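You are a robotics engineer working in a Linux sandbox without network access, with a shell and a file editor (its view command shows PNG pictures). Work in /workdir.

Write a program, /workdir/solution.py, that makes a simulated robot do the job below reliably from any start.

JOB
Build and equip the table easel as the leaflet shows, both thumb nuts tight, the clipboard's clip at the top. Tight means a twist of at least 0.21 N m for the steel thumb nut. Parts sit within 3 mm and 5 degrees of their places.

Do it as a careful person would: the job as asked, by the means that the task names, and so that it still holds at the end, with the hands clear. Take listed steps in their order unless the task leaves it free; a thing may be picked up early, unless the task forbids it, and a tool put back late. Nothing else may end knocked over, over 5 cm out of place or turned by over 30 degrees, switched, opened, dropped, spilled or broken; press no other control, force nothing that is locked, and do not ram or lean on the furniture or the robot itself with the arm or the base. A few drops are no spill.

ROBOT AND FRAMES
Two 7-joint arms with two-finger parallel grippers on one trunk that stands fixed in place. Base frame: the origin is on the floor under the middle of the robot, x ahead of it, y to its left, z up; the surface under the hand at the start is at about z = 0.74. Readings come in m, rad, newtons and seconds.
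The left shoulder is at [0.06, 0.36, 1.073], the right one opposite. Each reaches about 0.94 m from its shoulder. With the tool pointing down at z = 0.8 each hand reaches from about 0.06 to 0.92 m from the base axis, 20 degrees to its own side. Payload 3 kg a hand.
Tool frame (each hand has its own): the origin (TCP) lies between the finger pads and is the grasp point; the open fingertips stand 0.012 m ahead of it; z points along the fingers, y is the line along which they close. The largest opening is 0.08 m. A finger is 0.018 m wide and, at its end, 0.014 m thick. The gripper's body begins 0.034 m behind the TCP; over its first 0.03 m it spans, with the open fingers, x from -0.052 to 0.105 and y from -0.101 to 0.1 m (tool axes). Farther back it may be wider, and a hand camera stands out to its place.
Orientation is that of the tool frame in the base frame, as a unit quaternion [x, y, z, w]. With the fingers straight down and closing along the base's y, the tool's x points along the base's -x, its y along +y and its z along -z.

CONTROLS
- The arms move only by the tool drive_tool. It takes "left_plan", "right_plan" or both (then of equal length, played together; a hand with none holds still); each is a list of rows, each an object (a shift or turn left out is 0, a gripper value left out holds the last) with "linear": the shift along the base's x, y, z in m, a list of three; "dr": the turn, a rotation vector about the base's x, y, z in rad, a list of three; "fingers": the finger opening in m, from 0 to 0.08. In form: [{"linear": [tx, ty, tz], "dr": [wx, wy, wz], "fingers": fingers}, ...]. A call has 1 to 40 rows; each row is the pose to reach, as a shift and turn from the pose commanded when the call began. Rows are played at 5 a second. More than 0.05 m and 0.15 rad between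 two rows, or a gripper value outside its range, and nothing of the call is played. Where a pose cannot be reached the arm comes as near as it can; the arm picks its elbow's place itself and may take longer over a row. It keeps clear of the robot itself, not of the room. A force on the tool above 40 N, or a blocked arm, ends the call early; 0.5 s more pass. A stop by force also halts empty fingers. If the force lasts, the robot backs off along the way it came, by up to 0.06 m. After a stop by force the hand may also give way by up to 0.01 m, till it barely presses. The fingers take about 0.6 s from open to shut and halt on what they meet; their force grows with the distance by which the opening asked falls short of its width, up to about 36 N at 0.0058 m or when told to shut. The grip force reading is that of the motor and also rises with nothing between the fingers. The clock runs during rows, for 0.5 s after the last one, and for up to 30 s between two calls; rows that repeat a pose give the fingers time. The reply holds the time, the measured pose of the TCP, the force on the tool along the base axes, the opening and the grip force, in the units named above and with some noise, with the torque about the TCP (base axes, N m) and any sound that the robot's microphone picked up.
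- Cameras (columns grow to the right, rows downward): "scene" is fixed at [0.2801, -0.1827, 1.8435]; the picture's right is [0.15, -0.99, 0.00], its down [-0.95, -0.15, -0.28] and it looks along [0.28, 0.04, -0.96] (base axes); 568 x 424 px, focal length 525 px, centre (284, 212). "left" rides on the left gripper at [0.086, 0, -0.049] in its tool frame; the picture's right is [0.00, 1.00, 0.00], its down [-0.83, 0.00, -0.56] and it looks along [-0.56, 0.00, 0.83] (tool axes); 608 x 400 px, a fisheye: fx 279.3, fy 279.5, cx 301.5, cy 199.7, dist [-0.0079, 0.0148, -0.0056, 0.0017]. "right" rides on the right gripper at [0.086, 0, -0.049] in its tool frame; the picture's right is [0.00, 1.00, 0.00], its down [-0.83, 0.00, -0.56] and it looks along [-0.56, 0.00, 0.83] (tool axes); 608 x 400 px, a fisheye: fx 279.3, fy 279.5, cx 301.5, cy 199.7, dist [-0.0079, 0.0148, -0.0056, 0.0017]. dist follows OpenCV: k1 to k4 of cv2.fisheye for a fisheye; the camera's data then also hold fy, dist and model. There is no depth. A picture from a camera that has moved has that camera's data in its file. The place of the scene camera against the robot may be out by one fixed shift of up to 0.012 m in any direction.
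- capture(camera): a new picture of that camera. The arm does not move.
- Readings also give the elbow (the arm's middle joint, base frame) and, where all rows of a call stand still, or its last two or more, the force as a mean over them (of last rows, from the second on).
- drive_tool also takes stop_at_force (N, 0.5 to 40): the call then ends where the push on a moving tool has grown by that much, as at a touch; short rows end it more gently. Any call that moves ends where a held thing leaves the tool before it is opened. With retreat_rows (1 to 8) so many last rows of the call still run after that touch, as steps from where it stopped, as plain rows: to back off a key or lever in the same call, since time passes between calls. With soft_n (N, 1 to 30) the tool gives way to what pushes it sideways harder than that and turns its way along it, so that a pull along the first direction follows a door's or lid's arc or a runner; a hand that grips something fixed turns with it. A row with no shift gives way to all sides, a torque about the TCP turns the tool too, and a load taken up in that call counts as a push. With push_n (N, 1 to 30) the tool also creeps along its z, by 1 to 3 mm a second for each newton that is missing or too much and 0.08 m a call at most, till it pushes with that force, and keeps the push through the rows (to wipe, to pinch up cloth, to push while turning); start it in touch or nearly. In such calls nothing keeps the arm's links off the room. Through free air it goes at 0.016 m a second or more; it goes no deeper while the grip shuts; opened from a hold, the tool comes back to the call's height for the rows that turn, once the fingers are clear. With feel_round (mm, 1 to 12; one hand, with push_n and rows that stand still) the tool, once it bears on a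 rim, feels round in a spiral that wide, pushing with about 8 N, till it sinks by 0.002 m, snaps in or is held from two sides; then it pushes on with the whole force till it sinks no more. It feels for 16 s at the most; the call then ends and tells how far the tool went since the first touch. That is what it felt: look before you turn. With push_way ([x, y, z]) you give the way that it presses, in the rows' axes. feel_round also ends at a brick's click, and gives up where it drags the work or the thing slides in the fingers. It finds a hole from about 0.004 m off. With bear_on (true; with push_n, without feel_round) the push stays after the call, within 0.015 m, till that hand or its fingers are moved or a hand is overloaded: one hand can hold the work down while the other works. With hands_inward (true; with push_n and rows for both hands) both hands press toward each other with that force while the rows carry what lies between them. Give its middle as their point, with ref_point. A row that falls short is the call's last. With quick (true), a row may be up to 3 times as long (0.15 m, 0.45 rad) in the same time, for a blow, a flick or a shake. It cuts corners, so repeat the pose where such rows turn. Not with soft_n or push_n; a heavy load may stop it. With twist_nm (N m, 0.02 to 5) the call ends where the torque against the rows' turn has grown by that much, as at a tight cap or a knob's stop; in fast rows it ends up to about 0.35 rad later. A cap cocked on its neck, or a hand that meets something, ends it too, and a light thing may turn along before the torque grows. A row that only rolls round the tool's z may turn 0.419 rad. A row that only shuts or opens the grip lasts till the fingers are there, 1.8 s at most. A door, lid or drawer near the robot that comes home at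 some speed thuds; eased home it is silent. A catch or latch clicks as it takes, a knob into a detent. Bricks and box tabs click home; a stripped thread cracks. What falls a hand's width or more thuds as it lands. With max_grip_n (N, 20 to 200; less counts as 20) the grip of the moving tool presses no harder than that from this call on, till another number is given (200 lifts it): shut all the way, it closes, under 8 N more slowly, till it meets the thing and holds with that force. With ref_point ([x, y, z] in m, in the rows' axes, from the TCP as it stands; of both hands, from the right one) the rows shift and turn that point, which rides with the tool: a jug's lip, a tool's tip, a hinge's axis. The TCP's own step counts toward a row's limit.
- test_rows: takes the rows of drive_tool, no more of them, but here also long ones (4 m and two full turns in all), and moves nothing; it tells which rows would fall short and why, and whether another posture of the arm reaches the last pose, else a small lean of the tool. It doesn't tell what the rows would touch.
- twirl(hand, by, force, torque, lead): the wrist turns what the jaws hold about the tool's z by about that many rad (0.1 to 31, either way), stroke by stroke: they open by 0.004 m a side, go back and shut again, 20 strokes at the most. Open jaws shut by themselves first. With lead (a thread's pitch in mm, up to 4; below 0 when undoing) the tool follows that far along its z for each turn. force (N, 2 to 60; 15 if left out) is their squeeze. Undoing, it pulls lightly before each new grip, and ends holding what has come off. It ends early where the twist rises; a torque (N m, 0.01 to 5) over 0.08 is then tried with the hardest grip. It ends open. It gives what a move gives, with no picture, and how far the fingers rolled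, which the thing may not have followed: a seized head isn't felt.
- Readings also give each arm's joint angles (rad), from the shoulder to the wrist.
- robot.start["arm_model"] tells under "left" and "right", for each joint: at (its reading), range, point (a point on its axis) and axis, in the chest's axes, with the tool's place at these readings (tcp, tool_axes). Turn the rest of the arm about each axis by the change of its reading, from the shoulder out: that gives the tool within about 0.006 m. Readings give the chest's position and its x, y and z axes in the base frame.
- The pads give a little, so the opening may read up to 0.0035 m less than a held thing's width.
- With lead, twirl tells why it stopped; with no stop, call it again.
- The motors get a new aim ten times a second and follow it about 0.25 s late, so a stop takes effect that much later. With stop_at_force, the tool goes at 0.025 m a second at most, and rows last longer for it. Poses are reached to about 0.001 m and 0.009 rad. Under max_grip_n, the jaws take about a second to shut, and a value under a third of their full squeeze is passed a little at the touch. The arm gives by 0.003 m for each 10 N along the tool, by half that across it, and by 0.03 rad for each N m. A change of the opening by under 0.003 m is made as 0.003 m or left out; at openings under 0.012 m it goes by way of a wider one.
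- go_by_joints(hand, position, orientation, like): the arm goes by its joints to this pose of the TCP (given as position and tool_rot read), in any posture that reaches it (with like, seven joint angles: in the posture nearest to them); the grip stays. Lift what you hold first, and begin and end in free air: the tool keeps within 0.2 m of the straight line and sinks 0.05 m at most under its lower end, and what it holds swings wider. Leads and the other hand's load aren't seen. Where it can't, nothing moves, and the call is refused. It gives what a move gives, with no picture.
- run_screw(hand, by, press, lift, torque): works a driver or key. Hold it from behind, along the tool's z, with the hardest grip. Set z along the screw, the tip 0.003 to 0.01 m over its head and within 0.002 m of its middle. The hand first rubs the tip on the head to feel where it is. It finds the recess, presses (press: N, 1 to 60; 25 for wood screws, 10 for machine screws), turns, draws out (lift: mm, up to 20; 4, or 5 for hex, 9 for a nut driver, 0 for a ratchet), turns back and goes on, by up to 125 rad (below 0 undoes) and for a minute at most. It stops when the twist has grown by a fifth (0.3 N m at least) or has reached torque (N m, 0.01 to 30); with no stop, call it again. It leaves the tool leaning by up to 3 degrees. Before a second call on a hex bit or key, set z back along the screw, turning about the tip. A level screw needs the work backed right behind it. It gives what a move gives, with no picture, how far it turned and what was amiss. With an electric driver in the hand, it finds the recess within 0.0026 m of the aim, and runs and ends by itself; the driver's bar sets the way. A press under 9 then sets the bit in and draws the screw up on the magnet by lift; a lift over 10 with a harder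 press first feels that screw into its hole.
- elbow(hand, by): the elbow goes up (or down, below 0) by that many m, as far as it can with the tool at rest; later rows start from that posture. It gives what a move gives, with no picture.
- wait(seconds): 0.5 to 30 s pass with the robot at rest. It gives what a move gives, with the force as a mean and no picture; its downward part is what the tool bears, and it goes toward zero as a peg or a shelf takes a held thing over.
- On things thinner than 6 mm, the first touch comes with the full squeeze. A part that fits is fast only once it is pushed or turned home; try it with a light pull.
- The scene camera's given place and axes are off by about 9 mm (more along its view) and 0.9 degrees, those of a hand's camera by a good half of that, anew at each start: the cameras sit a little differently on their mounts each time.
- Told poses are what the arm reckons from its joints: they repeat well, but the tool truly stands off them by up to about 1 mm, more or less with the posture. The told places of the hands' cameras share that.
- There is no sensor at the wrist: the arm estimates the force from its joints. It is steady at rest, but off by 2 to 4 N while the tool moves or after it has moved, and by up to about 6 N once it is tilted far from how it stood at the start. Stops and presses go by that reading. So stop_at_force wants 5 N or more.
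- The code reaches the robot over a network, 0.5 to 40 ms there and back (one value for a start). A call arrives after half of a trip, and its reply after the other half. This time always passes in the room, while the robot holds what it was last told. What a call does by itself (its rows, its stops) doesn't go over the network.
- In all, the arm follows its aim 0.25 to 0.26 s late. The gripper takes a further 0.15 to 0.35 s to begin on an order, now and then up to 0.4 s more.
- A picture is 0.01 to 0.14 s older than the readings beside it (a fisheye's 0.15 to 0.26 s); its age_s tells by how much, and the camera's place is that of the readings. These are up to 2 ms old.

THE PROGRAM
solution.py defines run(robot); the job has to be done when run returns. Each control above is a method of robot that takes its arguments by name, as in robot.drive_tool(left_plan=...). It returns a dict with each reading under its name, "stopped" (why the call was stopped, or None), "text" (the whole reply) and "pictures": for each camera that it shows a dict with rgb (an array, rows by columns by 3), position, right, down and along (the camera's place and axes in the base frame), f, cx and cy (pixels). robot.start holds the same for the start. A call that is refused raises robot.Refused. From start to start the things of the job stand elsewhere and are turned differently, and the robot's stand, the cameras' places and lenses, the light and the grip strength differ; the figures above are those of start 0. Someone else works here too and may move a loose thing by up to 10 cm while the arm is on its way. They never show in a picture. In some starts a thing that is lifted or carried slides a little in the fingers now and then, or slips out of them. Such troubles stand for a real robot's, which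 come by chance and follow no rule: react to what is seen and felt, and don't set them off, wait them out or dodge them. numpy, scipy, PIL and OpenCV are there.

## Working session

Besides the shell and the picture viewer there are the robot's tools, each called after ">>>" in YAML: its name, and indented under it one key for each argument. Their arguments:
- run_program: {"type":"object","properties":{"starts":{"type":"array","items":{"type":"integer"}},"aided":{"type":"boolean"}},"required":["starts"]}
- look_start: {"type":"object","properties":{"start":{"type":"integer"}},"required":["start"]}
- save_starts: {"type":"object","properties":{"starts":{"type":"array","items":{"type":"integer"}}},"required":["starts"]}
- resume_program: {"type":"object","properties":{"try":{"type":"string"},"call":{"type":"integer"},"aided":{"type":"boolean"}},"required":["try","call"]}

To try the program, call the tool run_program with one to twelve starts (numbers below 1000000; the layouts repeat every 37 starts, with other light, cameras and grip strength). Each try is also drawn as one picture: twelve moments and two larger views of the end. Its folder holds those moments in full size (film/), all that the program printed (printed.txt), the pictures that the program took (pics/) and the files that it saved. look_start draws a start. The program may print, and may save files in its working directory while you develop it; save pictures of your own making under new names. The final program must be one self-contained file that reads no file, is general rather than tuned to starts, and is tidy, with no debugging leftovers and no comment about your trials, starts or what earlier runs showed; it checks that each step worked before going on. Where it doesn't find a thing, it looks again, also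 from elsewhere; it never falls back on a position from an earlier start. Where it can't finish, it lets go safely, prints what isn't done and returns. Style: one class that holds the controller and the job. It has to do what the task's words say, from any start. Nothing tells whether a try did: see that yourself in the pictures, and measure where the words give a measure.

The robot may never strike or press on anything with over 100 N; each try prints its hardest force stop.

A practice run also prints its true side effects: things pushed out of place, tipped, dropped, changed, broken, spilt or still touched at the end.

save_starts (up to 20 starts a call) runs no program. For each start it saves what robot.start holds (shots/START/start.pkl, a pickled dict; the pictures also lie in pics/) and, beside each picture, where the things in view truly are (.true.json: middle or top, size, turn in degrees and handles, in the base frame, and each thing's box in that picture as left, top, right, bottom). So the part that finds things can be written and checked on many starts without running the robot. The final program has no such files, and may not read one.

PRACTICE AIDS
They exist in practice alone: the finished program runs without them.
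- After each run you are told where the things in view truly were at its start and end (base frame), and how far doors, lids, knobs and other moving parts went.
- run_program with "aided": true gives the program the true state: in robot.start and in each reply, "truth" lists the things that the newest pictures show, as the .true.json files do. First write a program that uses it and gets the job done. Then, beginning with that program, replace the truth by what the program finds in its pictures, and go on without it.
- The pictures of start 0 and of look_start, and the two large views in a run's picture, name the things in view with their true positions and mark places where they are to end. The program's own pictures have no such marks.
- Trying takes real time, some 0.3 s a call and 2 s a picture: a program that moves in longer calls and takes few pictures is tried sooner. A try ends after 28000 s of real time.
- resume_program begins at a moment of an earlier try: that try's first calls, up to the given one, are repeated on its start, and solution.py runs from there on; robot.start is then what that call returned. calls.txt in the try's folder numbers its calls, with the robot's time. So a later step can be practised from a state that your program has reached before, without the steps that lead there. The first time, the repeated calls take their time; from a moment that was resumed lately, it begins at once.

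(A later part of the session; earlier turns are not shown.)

```bash
cd /workdir && cat src/e_control.py
```

```text
# ---------------------------------------------------------------- the robot and its job

class EaselJob:
    """Drives the robot, keeps track of the parts and builds the easel.

    A step that fails raises RuntimeError with the reason.
    """

    def __init__(self, robot):
        self.robot = robot
        start = robot.start
        self.arms = []
        for name, side in (("left", 1), ("right", -1)):
            shoulder = start["chest position"] + np.array(start["arm_model"][name]["point"][0]) @ start["chest axes"]
            self.arms.append(Record(name=name, side=side, shoulder=shoulder, load=None, parked=False))
        self.stand = self.plate = None
        self.things, self.lost, self.doubted, self.astray, self.restored, self.tight = [], [], [], [], [], set()
        self.ready = self.checked = False
        self.note(start)
        for arm in self.arms:
            arm.mount = inv(arm.tool) @ make_view(start["pictures"][arm.name]).T

    # ------------------------------------------------------------ moving

    def note(self, reply):
        for arm in self.arms:
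            rotation = Rotation.from_quat(reply[arm.name + "_tool_rot"]).as_matrix()
            arm.tool = pose(reply[arm.name + "_position"], rotation)
            arm.opening = reply[arm.name + "_gripper_width"]
            arm.force = np.array(reply[arm.name + "_wrist_force"])
            arm.moment = np.array(reply[arm.name + "_moment"])
            arm.joints = np.array(reply[arm.name + "_joint angles"])
            if arm.load:
                arm.load.T = arm.tool @ arm.load.in_hand
        if "thud" in reply.get("heard", ""):
            self.doubt_all()
        return reply

    def drive(self, arm, poses, fingers=None, **options):
        """Plays the poses as rows.  Gives the reason if the arm was stopped."""
        origin, arm.parked = arm.tool, False
        while poses:
            rows = []
            for T in poses[:40]:
                rotation = untwist(T @ inv(origin))[3:]
                if norm(rotation) > 2.9:
                    break
                rows.append({"linear": (T - origin)[:3, 3].tolist(), "dr": rotation.tolist()})
            if fingers is not None:
                rows[0]["fingers"] = float(np.clip(fingers, 0, OPEN))
            reply = self.note(self.robot.drive_tool(**{arm.name + "_plan": rows}, **options))
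            origin, poses, fingers = poses[len(rows) - 1], poses[len(rows):], None
            if arm.load and ("left the tool" in str(reply["stopped"]) or arm.opening < arm.load.width - 4 * MM):
                thing, arm.load = arm.load, None
                self.forget(thing)
                self.go(arm, shift(z=0.03) @ arm.tool, stride=0.01, fingers=thing.width + 0.01)
                raise RuntimeError(f"the {thing.kind} slipped out of the fingers")
            if reply["stopped"]:
                return reply["stopped"]
            if any("out of reach" in key for key in reply):
                return "out of reach"
        return None

    def go(self, arm, *goals, stride=0.04, rest=2, **options):
        """Goes through the goals in straight lines and comes to rest."""
        poses, start = [], arm.tool
        for goal in goals:
            poses += between(arm, start, goal, stride) + [goal]
            start = goal
        return self.drive(arm, poses + [start] * (rest - 1), **options)

    def set_fingers(self, arm, opening, **options):
        self.drive(arm, [arm.tool] * 3, opening, **options)

    def solids(self, *without):
        """All that stands in the way, but for the things named and those in the hands."""
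        skip = {id(thing) for thing in (*without, *(arm.load for arm in self.arms))}
        placed = [s for thing in self.things if id(thing) not in skip for s in moved(thing.T, SHAPES[thing.kind].solids)]
        return moved(self.stand, STAND.solids + [TABLE_TOP]) + moved(self.plate, PLATE.solids) + placed

    def gap(self, arm, T, opening, solids, limit=0.015):
        """What the hand and its load have to spare at a pose, up to a limit."""
        room = leeway(arm, T, opening, solids, limit)
        return min(room, distance(arm.load.kind, T @ arm.load.in_hand, solids, limit)) if arm.load else room

    def skim(self, arm, way, level, opening, solids):
        """The way between its two ends, raised to the level and over all that lies beneath; None if that isn't free or in reach."""
        flat, heights = [shift(z=-T[2, 3]) @ T for T in way], []

        def in_reach(efforts):
            able = np.isfinite(np.r_[strain(arm, way[0]), efforts])
            return len(able) == 1 or able[able.argmax():].all()

        if not in_reach(np.min([strain(arm, shift(z=level + rise) @ np.array(flat)) for rise in (0, 0.05, 0.1)], 0)[2:-2]):
            return None
        ends = [(T, self.gap(arm, T, opening, solids) - 0.5 * MM) for T in (way[0], way[-1])]

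        def apart(T, end):
            return norm((T - end)[:3, 3]) + 0.1 * norm(untwist(T @ inv(end))[3:])

        def free(T, margin):
            return self.gap(arm, T, opening, solids) >= min(margin, *(room + 0.1 * apart(T, end) for end, room in ends))

        for T in flat:
            low, high = level, level if free(shift(z=level) @ T, 13 * MM) else level + 0.192
            while high - low > 4 * MM:
                middle = (low + high) / 2
                low, high = (low, middle) if free(shift(z=middle) @ T, 13 * MM) else (middle, high)
            heights.append(high)
        heights[0], heights[-1] = max(heights[0], way[0][2, 3]), max(heights[-1], way[-1][2, 3])
        steps_apart = np.abs(np.subtract.outer(*[np.arange(len(way))] * 2))
        heights = np.max(np.array(heights) - 0.018 * np.maximum(steps_apart - 1, 0), 1)
        heights = np.minimum(np.maximum.accumulate(heights), np.maximum.accumulate(heights[::-1])[::-1])
        corners = [way[0]] + [shift(z=z) @ T for z, T in zip(heights, flat)] + [way[-1]]
        dense = [T for A, B in zip(corners, corners[1:]) if apart(A, B) > 1e-6 for T in between(arm, A, B, 0.012, 0.065)]
        inner = [T for T in dense if min(apart(T, end) for end, _ in ends) > 0.02]
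        if in_reach([strain(arm, T) for T in inner]) and all(free(T, 3 * MM) for T in inner):
            return dense or [way[-1]]
        return None

    def route(self, arm, goal, opening):
        """A free way to the goal: for an empty hand well above the table, for a load as low as can be."""
        solids, start = self.solids(), arm.tool
        lower, higher = sorted((start[2, 3], goal[2, 3]))
        span = norm((goal - start)[:2, 3])
        levels = [lower] if arm.load else [max(higher, min(self.stand[2, 3] + 0.1, higher + 0.2 * span)), lower]
        for back, swerve, level in grid((0, 0.04, 0.1, 0.2), (0, 0.5, -0.5), levels):
            found = []
            for share in (0.5, 0.9, 0.1) if arm.load and not swerve else (0.5,):
                middle = blend(arm, start, goal, 0.5, share)
                middle = about(middle[:3, 3], turn(z=swerve)) @ middle
                middle[:2, 3] += back * unit((arm.shoulder - middle[:3, 3])[:2])
                way = [start] + between(arm, start, middle, 0.012, 0.065) + between(arm, middle, goal, 0.012, 0.065)
                found.append(self.skim(arm, way, level, opening, solids))
            if any(found):
                return min(filter(None, found), key=lambda poses: sum(T[2, 3] - lower + 0.01 for T in poses))
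        raise RuntimeError(f"the {arm.name} hand has no free way")

    def travel(self, arm, goal, fingers=None):
        """Takes a hand to a pose round all that is known, once the other hand is out of its way."""
        for other in self.arms:
            if not other.parked and (other is not arm or abs(arm.joints[2]) > 1.4 and not arm.load):
                self.park(other)
        self.follow(arm, goal, fingers)

    def follow(self, arm, goal, fingers=None):
        """Goes along a free way, the slower the less room there is, as the arm cuts corners."""
        opening, solids = max(fingers or 0, arm.opening), self.solids()
        poses = [arm.tool] + self.route(arm, goal, opening)
        strides = [max(6 * MM, self.gap(arm, T, opening, solids, 0.025 if arm.load else 0.045)) for T in poses]
        stopped = self.drive(arm, paced(poses, strides) + [goal] * 3, fingers)
        if stopped:
            raise RuntimeError(f"the {arm.name} hand didn't arrive: {stopped}")

    def park(self, arm):
        """Takes a hand aside.  There its elbow, which drifts as the arm works, is set upright again."""
        aside = tool_pose((0.62, 0.53 * arm.side, 0.98), -UP, 0)
        self.follow(arm, aside)
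        if abs(arm.joints[2]) > 0.4 and not arm.load:
            with contextlib.suppress(self.robot.Refused):
                self.note(self.robot.go_by_joints(hand=arm.name, position=aside[:3, 3].tolist(), orientation=[0, 1, 0, 0],
                                                  like=[0.3 * arm.side, 0.25, 0, 2.0, 0, 0.9, 0.3 * arm.side]))
        arm.parked = True

    # ------------------------------------------------------------ looking

    def look(self, arm):
        view = make_view(self.robot.capture(camera=arm.name)["pictures"][arm.name])
        view.tool, view.T = arm.tool, arm.tool @ arm.mount
        view.blinds = moved(arm.tool, finger_solids(arm.opening) + [PALM])
        return view

    def viewpoint(self, arms, target, distance, steep=0.7, unlike=()):
        """An arm and a pose from which its camera sees the target, from above rather, and not along the ways given."""
        solids, options = self.solids(), []
        for arm in arms:
            ray = arm.mount[:3, 2] + 0.15 * arm.mount[:3, 1]
            turns = np.array([turn(z=heading) @ turn(y=lean) @ DOWN for heading, lean in grid(np.arange(0, 360, 30), steps(36, 12)) * DEG])
            ways = turns[:, :3, :3] @ unit(ray)
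            turns[:, :3, 3] = target - distance * ways - turns[:, :3, :3] @ arm.mount[:3, 3]
            cost = 2 * strain(arm, turns) + steep * np.arccos(-ways[:, 2].clip(-1, 1)) + np.arccos(-turns[:, 2, 2].clip(-1, 1))
            cost += 0.05 * norm(turns - arm.tool, axis=(1, 2)) + 0.3 * arm.parked + 3 * bool(arm.load)
            cost += sum(4 * np.maximum(0.7 - norm(ways - way, axis=1), 0) for way in unlike)
            options += [(c, arm, T) for c, T in zip(cost, turns) if np.isfinite(c)]
        for _, arm, T in sorted(options, key=lambda option: option[0]):
            blocked = hidden((T @ arm.mount)[:3, 3], target[None], [s for s in solids if clearance(target[None], [s]) > 3 * MM], 0)
            if not blocked[0] and self.gap(arm, T, OPEN, solids) > 8 * MM:
                return arm, T
        return None

    def look_at(self, target, distance, arms=None, **wishes):
        """A new view of the target; it comes from farther away if need be."""
        for extra in (0, 0.05, 0.12, 0.2):
            found = self.viewpoint(arms or self.arms, np.asarray(target), distance + extra, **wishes)
            if found:
                arm, T = found
                self.travel(arm, T, None if arm.load else OPEN)
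                return self.look(arm)
        raise RuntimeError("a place is out of the cameras' reach")

    def find_kit(self):
        """Finds the plate from above, then the cameras' true places on the hands."""
        kit = joined((np.eye(4), PLATE), *((T, SHAPES[kind]) for kind, T in RACKED))
        racked = kit.solids[len(PLATE.solids):]
        for x, y in ((0.46, 0.2), (0.54, 0.3), (0.42, 0.14)):
            views = []
            for arm in self.arms:
                self.go(arm, tool_pose((x, y * arm.side, 1.06), -UP, -0.25 * arm.side), rest=3, fingers=OPEN)
            for arm in self.arms:
                views.append(self.look(arm))
                self.find_fingertips(arm, views[-1])
            guess = plate_guess(views, 0.765)
            poses = search(views, kit, [guess @ turn(z=a) for a in steps(12, 1.5) * DEG], grid(*[steps(0.06, 0.005)] * 2, [0]), width=2)
            found = best_fit(views, kit, poses, (15, 15, 10, 0.3, 0.3, 2), reaches=(6, 4, 3, 2))
            if found.support > 0.45:
                break
        else:
            raise RuntimeError("the kit wasn't found")
        self.stand = self.plate = levelled(found.T)
        self.things = [Record(kind=kind, T=self.stand @ T, seat=None, joint=None) for kind, T in RACKED + [("leaflet", place(140, -70))]]
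        results, seen = [], []
        for arm, view in zip(self.arms, views):
            target = apply(self.plate, (-0.02, 0.04 * arm.side - 0.04, 0))
            shown = [view]
            for _ in range(2):
                shown.append(self.look_at(target, 0.24, [arm], unlike=[v.T[:3, 2] for v in shown[1:]]))
            results.append(calibrate(shown, self.plate, moved(self.plate, racked)))
            if results[-1].support < 0.6:
                raise RuntimeError(f"the {arm.name} camera couldn't be calibrated")
            arm.mount = results[-1].mount
            seen += shown
        change = levelled((results[0].T + results[1].T) / 2) @ inv(self.stand)
        self.stand = self.plate = change @ self.stand
        for thing in self.things:
            thing.T = change @ thing.T
        poses = [self.stand @ place(170, -70, 0, yaw) for yaw in steps(9, 1.5)]
        poses = search(seen, LEAFLET, poses, grid(steps(0.06, 0.004), steps(0.18, 0.004), [0]), self.solids(self.things[-1]), width=2)
        found = best_fit(seen, LEAFLET, poses, (10, 10, 0.5, 0.1, 0.3, 2), self.solids(self.things[-1]), (6, 4, 3, 2))
        if found.support > 0.5:
            self.things[-1].T = found.T
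        self.ready = True

    def find_fingertips(self, arm, view):
        """Shifts the camera on its mount so that the fingertips are where it sees them."""
        bare = Record(**{**vars(view), "blinds": []})
        poses = search([bare], FINGERTIPS, [arm.tool], grid(*[steps(0.021, 0.0015)] * 3), width=2)
        found = best_fit([bare], FINGERTIPS, poses, (3, 3, 3, 0.01, 0.01, 0.5))
        if found.support > 0.6:
            arm.mount = inv(found.T) @ view.T
            view.T = arm.tool @ arm.mount

    # ------------------------------------------------------------ finding loose parts

    def missing(self):
        wanted = [joint.kind for joint in JOINTS]
        return {kind for kind in wanted if wanted.count(kind) > sum(thing.kind == kind for thing in self.things)}

    def forget(self, thing):
        self.things = [other for other in self.things if other is not thing]
        self.doubted = [other for other in self.doubted if other is not thing]
        self.lost.append(thing)
        if thing.joint:
            self.tight.discard(thing.joint.name)

    def lay(self, thing, T):
        """Notes where a loose thing lies; on the plate it rides along.  A tilted round one gets a level y axis."""
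        if thing.kind in ROUND and abs(T[2, 2]) < 0.99:
            T = T @ turn(z=np.arctan2(T[2, 1], T[2, 0]))
        seat = inv(self.plate) @ T
        rides = clearance(apply(seat, middle_of(thing.kind))[None] * (1, 1, 0), PLATE.solids[:1]) < MM
        thing.T, thing.seat, thing.joint = T, seat if rides else None, None

    def adopt(self, kind, found, views):
        """Takes a fit for a missing part if it is sure or if a closer look bears it out."""
        def fits_in(T):
            others = [s for thing in self.things for s in moved(thing.T, SHAPES[thing.kind].solids)]
            middle = apply(T, middle_of(kind))
            return clearance(middle[None], others) > 2 * MM and clearance(middle[None], self.solids()) > -2 * MM

        if kind not in self.missing() or found.support < 0.55 or not fits_in(found.T):
            return
        spot = apply(found.T, middle_of(kind))
        views = showing(views, spot, self.solids())
        ways = [unit(spot - view.T[:3, 3]) for view in views]
        spread = max((angle_between(a, b) for a in ways for b in ways), default=0)
        if found.support < 0.88 or found.count < 30 or spread < 0.3 or found.T[2, 2] < 0.995:
            closer = []
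            for _ in range(2):
                closer.append(self.look_at(spot, 0.16 if kind in ROUND else 0.22, unlike=[view.T[:3, 2] for view in closer]))
                found = (identify(kind, spot, closer, self.solids(), span=8 * MM) if kind in ROUND
                         else fit(closer, SHAPES[kind], found.T, (4, 4, 4, 5, 5, 3), self.solids(), (6, 4, 3, 2, 1.5)))
                self.trace("closer " + kind, closer[0], SHAPES[kind], found, found.T, self.solids())
                if found.support < 0.55:
                    return
            if found.support < 0.7 or found.count < 20 or not fits_in(found.T):
                return
        self.trace("found", kind, mm(inv(self.stand) @ found.T), round(found.support, 2), round(found.count))
        self.things.append(Record(kind=kind))
        self.lay(self.things[-1], found.T)

    def spot_parts(self, views):
        """Adds the missing parts that the views show: first those that stand upright."""
        for thing in self.lost:
            if thing.kind in self.missing() - ROUND:
                near = sorted(views, key=lambda view: norm((view.T - thing.T)[:3, 3]))[:2]
                for found in sorted(trace_long_part(thing, near, self.solids()), key=lambda found: -found.support)[:4]:
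                    self.adopt(thing.kind, found, near)
        for may_tilt, least in ((False, 0.8), (True, 0.55)):
            solids, tried, fits = self.solids(), [], []
            patches = [patch for view in views for patch in strange_patches(view, solids, self.missing() & ROUND)]
            for patch in sorted(patches, key=lambda patch: patch.odds):
                earlier = [other.spot for other in tried if other.kind == patch.kind]
                if len(earlier) < 14 and all(norm(spot - patch.spot) > 8 * MM for spot in earlier):
                    tried.append(patch)
                    fits.append((patch.kind, identify(patch.kind, patch.spot, showing(views, patch.spot, solids), solids, may_tilt)))
            for kind, found in sorted(fits, key=lambda item: -item[1].support * item[1].count / (item[1].count + 4))[:14]:
                if found.support > least:
                    self.adopt(kind, found, views)

    def find_missing(self):
        """Looks where lost parts were last, then over the whole mat and beyond it."""
        last = [apply(thing.T, middle_of(thing.kind)) for thing in self.lost]
        front = [(-120, -200), (-160, 0), (-150, 200), (-140, 400), (20, 277), (30, -230), (-150, -350)]
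        wider = [(120, 420), (-120, 520), (100, 180), (-30, 0), (-210, 100), (-210, -100), (130, -200), (-120, -520), (60, -480)]
        for targets, distance in ((last, 0.2), (last, 0.28), (front, 0.26), (wider, 0.26), (front, 0.2)):
            views = []
            for target in targets if self.missing() else []:
                target = target if len(target) == 3 else apply(self.stand, np.array([*target, MAT]) * MM)
                target = np.r_[target[:2], max(self.stand[2, 3] + MAT * MM, floor_under(target, self.solids()))]
                views.append(self.look_at(target, distance))
            if views:
                self.spot_parts(views)
        if self.missing():
            raise RuntimeError("not found: " + ", ".join(sorted(self.missing())))
        self.lost = []
```

```bash
cd /workdir && cat src/f_handle.py
```

```text
    # ------------------------------------------------------------ planning

    def jaws_for(self, arm, T, width, solids):
        """The widest useful opening with which the hand can come in to a grip, or None."""
        if all(leeway(arm, T @ shift(z=-back), width + 4 * MM, solids) >= 0 for back in (0, 0.012, 0.03)):
            for spare in (16 * MM, 10 * MM, 6 * MM):
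                if all(leeway(arm, T @ shift(z=-back), width + spare, solids) >= 0 for back in (0, 0.012, 0.03)):
                    return width + spare
            return width + 4 * MM
        return None

    def plan(self, thing, goal, start=None, arms=None, without=()):
        """The easiest way for one hand to take a thing and set it down at a goal, or None.

        With a start the thing is taken as lying there.  If it is in a hand, that grip is kept.
        A peg is held so that the camera looks down on its hole.
        """
        holder = next((arm for arm in self.arms if arm.load is thing and start is None), None)
        table = [Record(T=inv(thing.in_hand), width=holder.opening, cost=0)] if holder else GRIPS[thing.kind]
        if thing.kind == "peg" and goal[2, 2] > 0.9:
            table = [grip for grip in table if apply(grip.T, CAMERA)[2] > 25 * MM]
        if not table:
            return None
        poses = np.array([thing.T if start is None else start] + [goal @ S for S in alike(thing.kind)])
        tools = shift(z=1.5 * MM if holder else 0) @ poses[:, None] @ np.array([grip.T for grip in table])
        slant = np.arccos(-tools[..., 2, 2].clip(-1, 1))
        solids, options, known = self.solids(thing, *without), [], {}
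        for arm in [holder] if holder else arms or self.arms:
            effort = strain(arm, tools) + strain(arm, shift(z=0.04) @ tools) + np.where(slant < 69 * DEG, 0.5 * slant ** 2, np.inf)
            total = effort[1:] + (0.1 * norm(tools[1:] - tools[0], axis=(2, 3)) if holder else effort[0])
            total += np.array([grip.cost for grip in table]) + 0.1 * arm.parked
            options += [(total[i, g], arm, i + 1, g) for i, g in np.argwhere(np.isfinite(total))]

        def jaws(arm, i, g):
            key = arm.name, (tools[i, g].round(5) + 0.0).tobytes()
            if key not in known:
                around = solids + moved(poses[i], SHAPES[thing.kind].solids) * (not holder)
                known[key] = self.jaws_for(arm, tools[i, g], table[g].width, around)
            return known[key]

        for cost, arm, i, g in sorted(options, key=lambda option: option[0]):
            opening = holder.opening if holder else jaws(arm, 0, g)
            if opening and jaws(arm, i, g):
                return Record(cost=cost, thing=thing, arm=arm, grip=table[g], goal=poses[i], jaws=opening, release=jaws(arm, i, g))
        return None

    # ------------------------------------------------------------ measuring

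    def in_view(self, *without):
        """All that can hide something from a camera."""
        held = [arm.load for arm in self.arms if arm.load and not any(arm.load is thing for thing in without)]
        return self.solids(*without) + [s for thing in held for s in moved(thing.T, SHAPES[thing.kind].solids)]

    def mounted(self, *names):
        """The parts that are in their joints: all, or those of the joints named."""
        return [thing for thing in self.things if thing.joint and (not names or thing.joint.name in names)]

    def doubt_all(self):
        """Marks for a check all parts that merely lie on the easel and aren't covered by the clipboard."""
        covered = ("middle slat", "top slat") if self.mounted("clipboard") else ()
        self.doubted = [thing for thing in self.mounted() if thing.joint.hosts and thing.joint.name not in covered]

    def set_plate(self, T):
        self.plate = T
        for thing in self.things:
            if thing.seat is not None:
                thing.T = T @ thing.seat

    def measure_easel(self, view, span=0.015):
        """Corrects the pose of the plate with all that is on it, if the view shows enough of them.

        If it has been pushed it is looked for within the span.
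        """
        parts = self.mounted()
        easel = joined((np.eye(4), PLATE), *((thing.seat, SHAPES[thing.kind]) for thing in parts))
        others = [s for s in self.in_view(*parts) if min(norm(s.middle - apply(self.plate, own.middle)) for own in PLATE.solids) > 1e-6]
        if len(visible_edges(view, easel, self.plate, others)) < 120:
            return
        flat, spread = shift(z=self.stand[2, 3] - self.plate[2, 3]) @ levelled(self.plate), (2, 2, 0.8, 0.2, 0.2, 0.7)
        found = fit([view], easel, self.plate, spread, others, (6, 4, 2.5, 1.5), prior=flat)
        if found.support < 0.62:
            pivot = view.tool[:3, 3] if span < 0.02 else flat[:3, 3]
            poses = [about(pivot, turn(z=a)) @ flat for a in steps(10 + 100 * span, 1) * DEG]
            poses = search([view], easel, poses, grid(*[steps(span, max(1.5 * MM, span / 24))] * 2, [0]), others, 2)
            found = max(found, best_fit([view], easel, poses, spread, others, (5, 3, 2, 1.5)), key=lambda result: result.support)
        self.trace("easel", view, easel, found, self.plate, others)
        if found.support < 0.43:
            self.astray.append(view.T[:3, 2])
            raise RuntimeError("the easel isn't seen where it was")
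        if self.plate_offset(found.T) > 0.015:
            self.doubt_all()
        self.astray = []
        self.set_plate(found.T)

    def measure_load(self, arm, view):
        """Corrects the pose of a held part.  It is taken to sit fast unless it has plainly slid or turned between the pads."""
        thing = arm.load
        model, others, loose = joined((thing.in_hand, SHAPES[thing.kind])), self.in_view(thing), (2, 0.5, 1, 0.5, 3, 0.5)
        found = fit([view], model, arm.tool, (0.6, 0.15, 0.12, 0.25, 0.35, 0.3), others, (4, 2.5, 1.5))
        if found.support < 0.8 or norm((found.T - arm.tool)[:3, 3]) > 0.9 * MM:
            shifts = grid(steps(0.016, 0.001), [0], np.arange(-0.004, 0.016, 0.001)) @ arm.tool[:3, :3].T
            poses = search([view], model, [arm.tool @ turn(y=a) for a in steps(30, 3) * DEG], shifts, others, keep=5)
            for starts, reaches in (([arm.tool], (6, 4, 2.5, 1.5)), (poses, (4, 2.5, 1.5))):
                slid = best_fit([view], model, starts, loose, others, reaches)
                found = slid if slid.support > found.support + 0.06 and slid.count > max(found.count, 12) else found
        self.trace("load", view, model, found, arm.tool, others)
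        if found.support < 0.5:
            raise RuntimeError(f"the {thing.kind} isn't seen in the hand")
        thing.T = found.T @ thing.in_hand
        thing.in_hand = inv(arm.tool) @ thing.T

    def measure_thing(self, thing, views, spread=(3, 3, 0.7, 0.7, 0.7, 2), reaches=(6, 4, 2.5, 1.5), least=0.6):
        """Corrects the pose of a thing.  Tells whether it was seen."""
        found = fit(views, SHAPES[thing.kind], thing.T, spread, self.in_view(thing), reaches)
        self.trace(thing.kind, views[0], SHAPES[thing.kind], found, thing.T, self.in_view(thing))
        if found.support > least:
            thing.T = found.T
        return found.support > least

    def check_place(self, thing, arm):
        """Makes sure that a loose thing lies where it is thought to be; else it counts as lost."""
        if not self.measure_thing(thing, [self.look(arm)]):
            self.forget(thing)
            raise RuntimeError(f"the {thing.kind} isn't where it was")
        self.lay(thing, thing.T)

    def seat_of(self, joint, like=None):
        """Where a joint's part belongs, given where its hosts are; of the equal poses the one most like that given."""
        seat = self.plate @ joint.seat
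        hosts = self.mounted(*joint.hosts) if joint.hosts else []
        if hosts:
            offsets, pins = [], []
            for host in hosts:
                nominal = min((self.plate @ host.joint.seat @ S for S in alike(host.kind)), key=lambda T: norm(T - host.T))
                pins.append((0, host.joint.seat[1, 3], 0))
                offsets.append(apply(inv(seat) @ host.T @ inv(nominal) @ seat, pins[-1]) - pins[-1])
            yaw = (offsets[-1][0] - offsets[0][0]) / (pins[0][1] - pins[-1][1]) if len(hosts) > 1 else 0
            seat = seat @ pose(np.mean(offsets, 0)) @ turn(z=yaw)
        if like is not None and joint.kind in ROUND:
            return seat @ turn(z=yaw_of(inv(seat) @ like))
        return seat if like is None else min((seat @ S for S in alike(joint.kind)), key=lambda T: norm(T - like))

    def measure_seat(self, joint, view):
        """Corrects the poses of the easel and of the parts that carry a joint."""
        self.measure_easel(view)
        for host in self.mounted(*joint.hosts) if joint.hosts else []:
            if self.measure_thing(host, [view], (0.6, 0.6, 0.3, 0.5, 0.2, 0.3), (4, 2.5, 1.5), 0.48):
                host.seat = inv(self.plate) @ host.T
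            elif joint.kind == "peg":
                self.doubted.append(host)
                raise RuntimeError(f"the {host.joint.name} isn't seen in its place")

    def measure_joint(self, joint, arm):
        """Measures the held part and, unless that hides it, its seat in the same picture.  Gives the seat."""
        view = self.look(arm)
        if joint.kind != "clipboard":
            self.measure_seat(joint, view)
        self.measure_load(arm, view)
        return self.seat_of(joint, arm.load.T)

    def misfit(self, thing, joint):
        """How far a part is from its seat, as a share of what is allowed."""
        error = untwist(inv(self.seat_of(joint, thing.T)) @ thing.T)
        self.trace("sits", error)
        if joint.kind == "nut":
            error[2] = max(0, error[2] - 3.5 * MM) if error[2] > 0 else min(0, error[2] + joint.seat[2, 3] - NUT_SEAT)
        return max(norm(error[:3]) / (2.4 * MM), norm(error[3:]) / (4 * DEG))

    def sits_well(self, thing, joint, views):
        """Whether the views show a part in its joint."""
        spread = (1, 1, 1, 1, 1, 1) if len(views) == 1 else (2, 2, 2, 3, 3, 2)
        return self.measure_thing(thing, views, spread) and self.misfit(thing, joint) < 1

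    def verify(self, thing, joint, views):
        """Checks that a part is in its joint, with up to two closer looks; else it counts as lost, with all that it carries."""
        expected = thing.T
        for looks in range(3):
            if views and self.sits_well(thing, joint, views):
                seat = inv(self.plate) @ self.seat_of(joint, thing.T)
                thing.joint, thing.seat = joint, thing.seat if joint.name in self.tight else seat
                return self.set_plate(self.plate)
            if looks < 2:
                thing.T, reach = expected, 0.16 if thing.kind in ROUND else 0.24
                views = [self.look_at(apply(expected, middle_of(thing.kind)), reach, unlike=[view.T[:3, 2] for view in views])] + views[:looks]
                self.measure_easel(views[0])
        for other in [thing] + [other for other in self.mounted() if joint.name in other.joint.hosts]:
            self.forget(other)
        raise RuntimeError(f"the {joint.name} doesn't sit in its place")

    def trace(self, *items):
        pass

    # ------------------------------------------------------------ handling

    def creep(self, arm, goal, force=6, stride=1.5 * MM):
        """Goes slowly to a pose.  Tells whether something stopped the hand."""
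        return bool(self.go(arm, goal, stride=stride, rest=2, stop_at_force=force))

    def pick(self, plan):
        arm, grip, thing = plan.arm, plan.grip, plan.thing
        self.travel(arm, thing.T @ grip.T @ shift(z=-0.035), plan.jaws)
        self.check_place(thing, arm)
        goal = thing.T @ grip.T
        self.go(arm, goal @ shift(z=-0.028), rest=1)
        if self.creep(arm, goal, 8, 5 * MM) and norm((arm.tool - goal)[:3, 3]) > 2 * MM:
            self.go(arm, arm.tool @ shift(z=-0.035), stride=0.012)
            self.forget(thing)
            raise RuntimeError(f"the hand met something at the {thing.kind}")
        self.set_fingers(arm, 0, max_grip_n=grip.force)
        if not -4.5 * MM < arm.opening - grip.width < 3 * MM:
            self.release(arm, plan.jaws)
            self.forget(thing)
            raise RuntimeError(f"the {thing.kind} wasn't caught")
        thing.in_hand = inv(arm.tool) @ thing.T
        thing.in_hand[1, 3] = inv(grip.T)[1, 3]
        arm.load, thing.seat, thing.width, thing.tries = thing, None, arm.opening, 0
        out = thing.T[:3, 2] if thing.T[2, 2] > 0.9 else UP
        self.go(arm, pose(0.018 * out) @ arm.tool, stride=6 * MM, rest=3)
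        self.measure_load(arm, self.look(arm))

    def aim(self, arm, goal):
        """The tool's pose that puts its load at a goal."""
        return goal @ inv(arm.load.in_hand)

    def release(self, arm, opening):
        arm.load = None
        self.set_fingers(arm, opening)
        self.go(arm, arm.tool @ shift(z=-0.035), stride=0.012, rest=3)

    def set_down(self, plan):
        """Takes a thing to a free spot.  If it is let go at a tilt it has to be found anew."""
        arm, thing = plan.arm, plan.thing
        if not arm.load:
            self.pick(plan)
            plan = self.plan(thing, plan.goal) or plan
        self.travel(arm, self.aim(arm, shift(z=0.016) @ plan.goal))
        self.measure_load(arm, self.look(arm))
        self.go(arm, self.aim(arm, shift(z=0.008) @ plan.goal), stride=5 * MM, rest=1)
        self.creep(arm, self.aim(arm, shift(z=-0.5 * MM) @ plan.goal))
        self.release(arm, plan.release)
        self.lay(thing, plan.goal)
        if plan.goal[2, 2] < 0.99:
            self.forget(thing)
        else:
            self.check_place(thing, arm)

    def hover(self, joint, arm, above):
        """Brings the held part to a pose given in its seat's frame, measuring both anew after each move.  Gives the seat."""
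        for _ in range(5):
            seat = self.measure_joint(joint, arm)
            error = untwist(inv(seat @ above) @ arm.load.T)
            self.trace("error", error)
            if norm(error[:2]) < 0.55 * MM and norm(error[3:]) < 0.7 * DEG and -1.5 * MM < error[2] < 4 * MM:
                break
            if norm(error[3:]) > 5 * DEG and not self.plan(arm.load, seat):
                raise RuntimeError(f"the {joint.kind} has turned in the fingers")
            self.go(arm, self.aim(arm, seat @ above), stride=5 * MM, rest=3)
        return seat

    def press_in(self, joint, arm, seat):
        """Lowers the held part into its seat; where it catches on the rim it is felt in."""
        for force in (6, 9):
            self.creep(arm, self.aim(arm, seat @ shift(z=-MM)), force)
            self.trace("after", untwist(inv(seat) @ arm.load.T), arm.force)
            if (inv(seat) @ arm.load.T)[2, 3] < 1.8 * MM:
                return
        self.drive(arm, [arm.tool] * 2, push_n=8, push_way=(-seat[:3, 2]).tolist(), feel_round=3)
        self.trace("felt", untwist(inv(seat) @ arm.load.T), self.robot.last["text"][-300:], arm.force)

    def ease_in(self, joint, arm, seat):
        """Lowers a peg step by step, as the slat's free end bears no force.  Gives up as soon as the slat is seen to tip."""
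        slat = self.mounted(*joint.hosts)[0]
        fulcrum = seat @ place(0, -np.sign(joint.seat[1, 3]) * 31, -1)
        model, supports = joined((inv(fulcrum) @ slat.T, SHAPES[slat.kind])), []
        for depth in np.array([-0.5, 0.7, 1.9, 3.1, 4.3]) * MM:
            self.go(arm, self.aim(arm, seat @ shift(z=joint.entry - depth)), stride=1.5 * MM, rest=3)
            view, others = self.look(arm), self.in_view(slat)
            found = best_fit([view], model, [fulcrum @ turn(x=a) for a in steps(3, 1.5) * DEG], (0.5, 0.5, 0.15, 2, 0.2, 0.3), others)
            self.trace("tip", view, model, found, fulcrum, others)
            self.trace("step", untwist(inv(seat) @ arm.load.T), arm.force)
            supports.append(found.support)
            if found.support < max(0.4, supports[0] - 0.22) or abs(untwist(inv(fulcrum) @ found.T)[3]) > 1.3 * DEG:
                self.go(arm, pose((depth + 4 * MM) * seat[:3, 2]) @ arm.tool, stride=MM, rest=3)
                return False
        self.go(arm, self.aim(arm, seat @ shift(z=0.6 * MM)), stride=1.5 * MM, rest=3)
        return True

    def insert(self, joint, plan):
        """Puts the held part into its seat.

        Further tries with a peg are shifted along the line of sight, where the picture tells least.
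        The clipboard comes down a little short of the lip and is slid against it.
        """
        arm, thing = plan.arm, plan.thing
        aside = shift(x=2.5 * MM if joint.kind == "clipboard" else 0)
        above = aside @ shift(z=joint.entry + 4 * MM)
        self.travel(arm, self.aim(arm, plan.goal @ above @ shift(z=3 * MM)))
        for offset in np.array([0, 0, 1, -1, 2, -2]) * MM:
            seat = self.hover(joint, arm, above)
            if joint.kind == "peg":
                if self.ease_in(joint, arm, pose(offset * np.cross(arm.tool[:3, 1], -seat[:3, 2])) @ seat):
                    return seat
                continue
            self.press_in(joint, arm, seat @ aside)
            if joint.kind == "clipboard":
                self.go(arm, self.aim(arm, seat @ shift(x=-0.5 * MM)), stride=MM)
            seat = self.measure_joint(joint, arm)
            error = untwist(inv(seat) @ thing.T)
            self.trace("seated", error)
            if error[2] < (3.5 if joint.kind == "nut" else 2.2) * MM and norm(error[:2]) < 2.5 * MM and norm(error[3:]) < 3 * DEG:
                return seat
            self.go(arm, self.aim(arm, seat @ above @ shift(*error[:2], 2 * MM)), stride=4 * MM, rest=3)
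        raise RuntimeError(f"the {joint.name} didn't go into its seat")

    def mount(self, joint, plan):
        """Puts a part into its joint and checks that it sits there."""
        arm, thing = plan.arm, plan.thing
        if not arm.load:
            if joint.kind == "clipboard":
                self.travel(arm, plan.goal @ plan.grip.T @ shift(z=-0.05), OPEN)
                self.measure_seat(joint, self.look(arm))
            self.pick(plan)
            plan = self.plan(thing, self.seat_of(joint))
            if not plan:
                raise RuntimeError(f"the {thing.kind} doesn't lie well in the fingers")
        seat = self.insert(joint, plan)
        self.release(arm, plan.release)
        self.lay(thing, seat)
        views = [] if joint.kind == "clipboard" else [self.look(arm)]
        for view in views:
            self.measure_easel(view)
        self.verify(thing, joint, views)

    # ------------------------------------------------------------ the nuts

    def stroke(self, arm, axis, solids):
        """The best run of tool poses, in the frame of a nut on an axis, through which a hand can turn it clockwise."""
        best = None
        for lean in (0, 5, -5, 10, -10):
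            tools = np.array([place(yaw=-a) @ shift(z=NUT_GRIP) @ turn(y=lean * DEG) @ DOWN for a in np.arange(0, 720, 7.5)])
            effort = strain(arm, axis @ tools)
            able = [np.isfinite(e) and leeway(arm, axis @ T, 36 * MM, solids) >= -MM for e, T in zip(effort[:48], tools)] * 2
            for first in range(48):
                count = (able[first:first + 23] + [False]).index(False)
                if count >= 8:
                    cost = 30 / count + effort[first:first + count].mean() + (lean / 7) ** 2
                    if not best or cost < best.cost:
                        best = Record(cost=cost, arm=arm, tools=tools[first:first + count])
        return best

    def tighten(self, nut):
        """Runs a nut down its stud stroke by stroke.

        It is tight once it stands on its washer and three strokes in a row have at once met a twist well
        above the one asked for, with a harder one to follow, or once the pads have slipped round it for two turns.
        """
        stud = nut.joint.seat[:2, 3]
        plans = [self.stroke(arm, self.plate @ shift(*stud, NUT_SEAT), self.solids(nut)) for arm in self.arms]
        if not any(plans):
            raise RuntimeError(f"no hand can turn the {nut.joint.name}")
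        plan = min(filter(None, plans), key=lambda plan: plan.cost)
        arm, height, firm, slipped, axis = plan.arm, nut.seat[2, 3], 0, 0.0, None
        self.trace("stroke", arm.name, len(plan.tools), mm(plan.tools[0] @ DOWN))
        self.travel(arm, self.plate @ shift(*stud, height + 0.02) @ plan.tools[0], 36 * MM)
        for _ in range(70):
            view = self.look(arm)
            self.measure_easel(view)
            if not self.measure_thing(nut, [view], (0.3, 0.3, 0.7 if axis is not None else 2, 0.1, 0.1, 0), (5, 3, 2, 1.5)):
                self.release(arm, 36 * MM)
                self.doubted.append(nut)
                raise RuntimeError(f"the {nut.joint.name} isn't seen on its stud")
            height = np.clip((inv(self.plate) @ nut.T)[2, 3], NUT_SEAT, STUD_TOP * MM)
            nut.seat = shift(*stud, height)
            if height < NUT_SEAT + 1.5 * MM and (firm > 3 or slipped > 4 * np.pi):
                break
            if axis is None or norm(apply(self.plate, (*stud, 0))[:2] - axis[:2, 3]) > 2 * MM:
                axis = self.plate @ shift(*stud) if axis is None else pose(apply(self.plate, (*stud, 0)), axis[:3, :3])
                self.go(arm, axis @ shift(z=height) @ plan.tools[0], stride=5 * MM)
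            self.set_fingers(arm, 0, max_grip_n=200)
            start = heading_of(arm, arm.tool)
            rows = [axis @ shift(z=max(NUT_SEAT, height - 0.5 * MM) - 0.02 * i * PITCH) @ T for i, T in enumerate(plan.tools[1:])]
            stopped = self.drive(arm, rows[:7] if firm else rows, twist_nm=(0.3, 0.3, 0.42, 0.55)[firm % 4])
            turned = start - heading_of(arm, arm.tool)
            self.trace("turned", round(turned, 2), round(height / MM, 1), arm.moment[2], bool(stopped), firm, round(slipped, 1))
            firm = firm % 4 + 1 if firm == 3 or stopped and turned < 0.8 else 0
            slipped += turned * (height < NUT_SEAT + 0.7 * MM)
            self.drive(arm, [arm.tool] * 2, 36 * MM)
            nut.seat = shift(*stud, max(NUT_SEAT, height - PITCH * turned / (2 * np.pi)))
            self.go(arm, axis @ shift(z=nut.seat[2, 3]) @ plan.tools[0], rest=3)
        else:
            raise RuntimeError(f"the {nut.joint.name} didn't get tight")
        self.tight.add(nut.joint.name)
        self.go(arm, shift(z=0.03) @ arm.tool, stride=0.01, rest=3)
```

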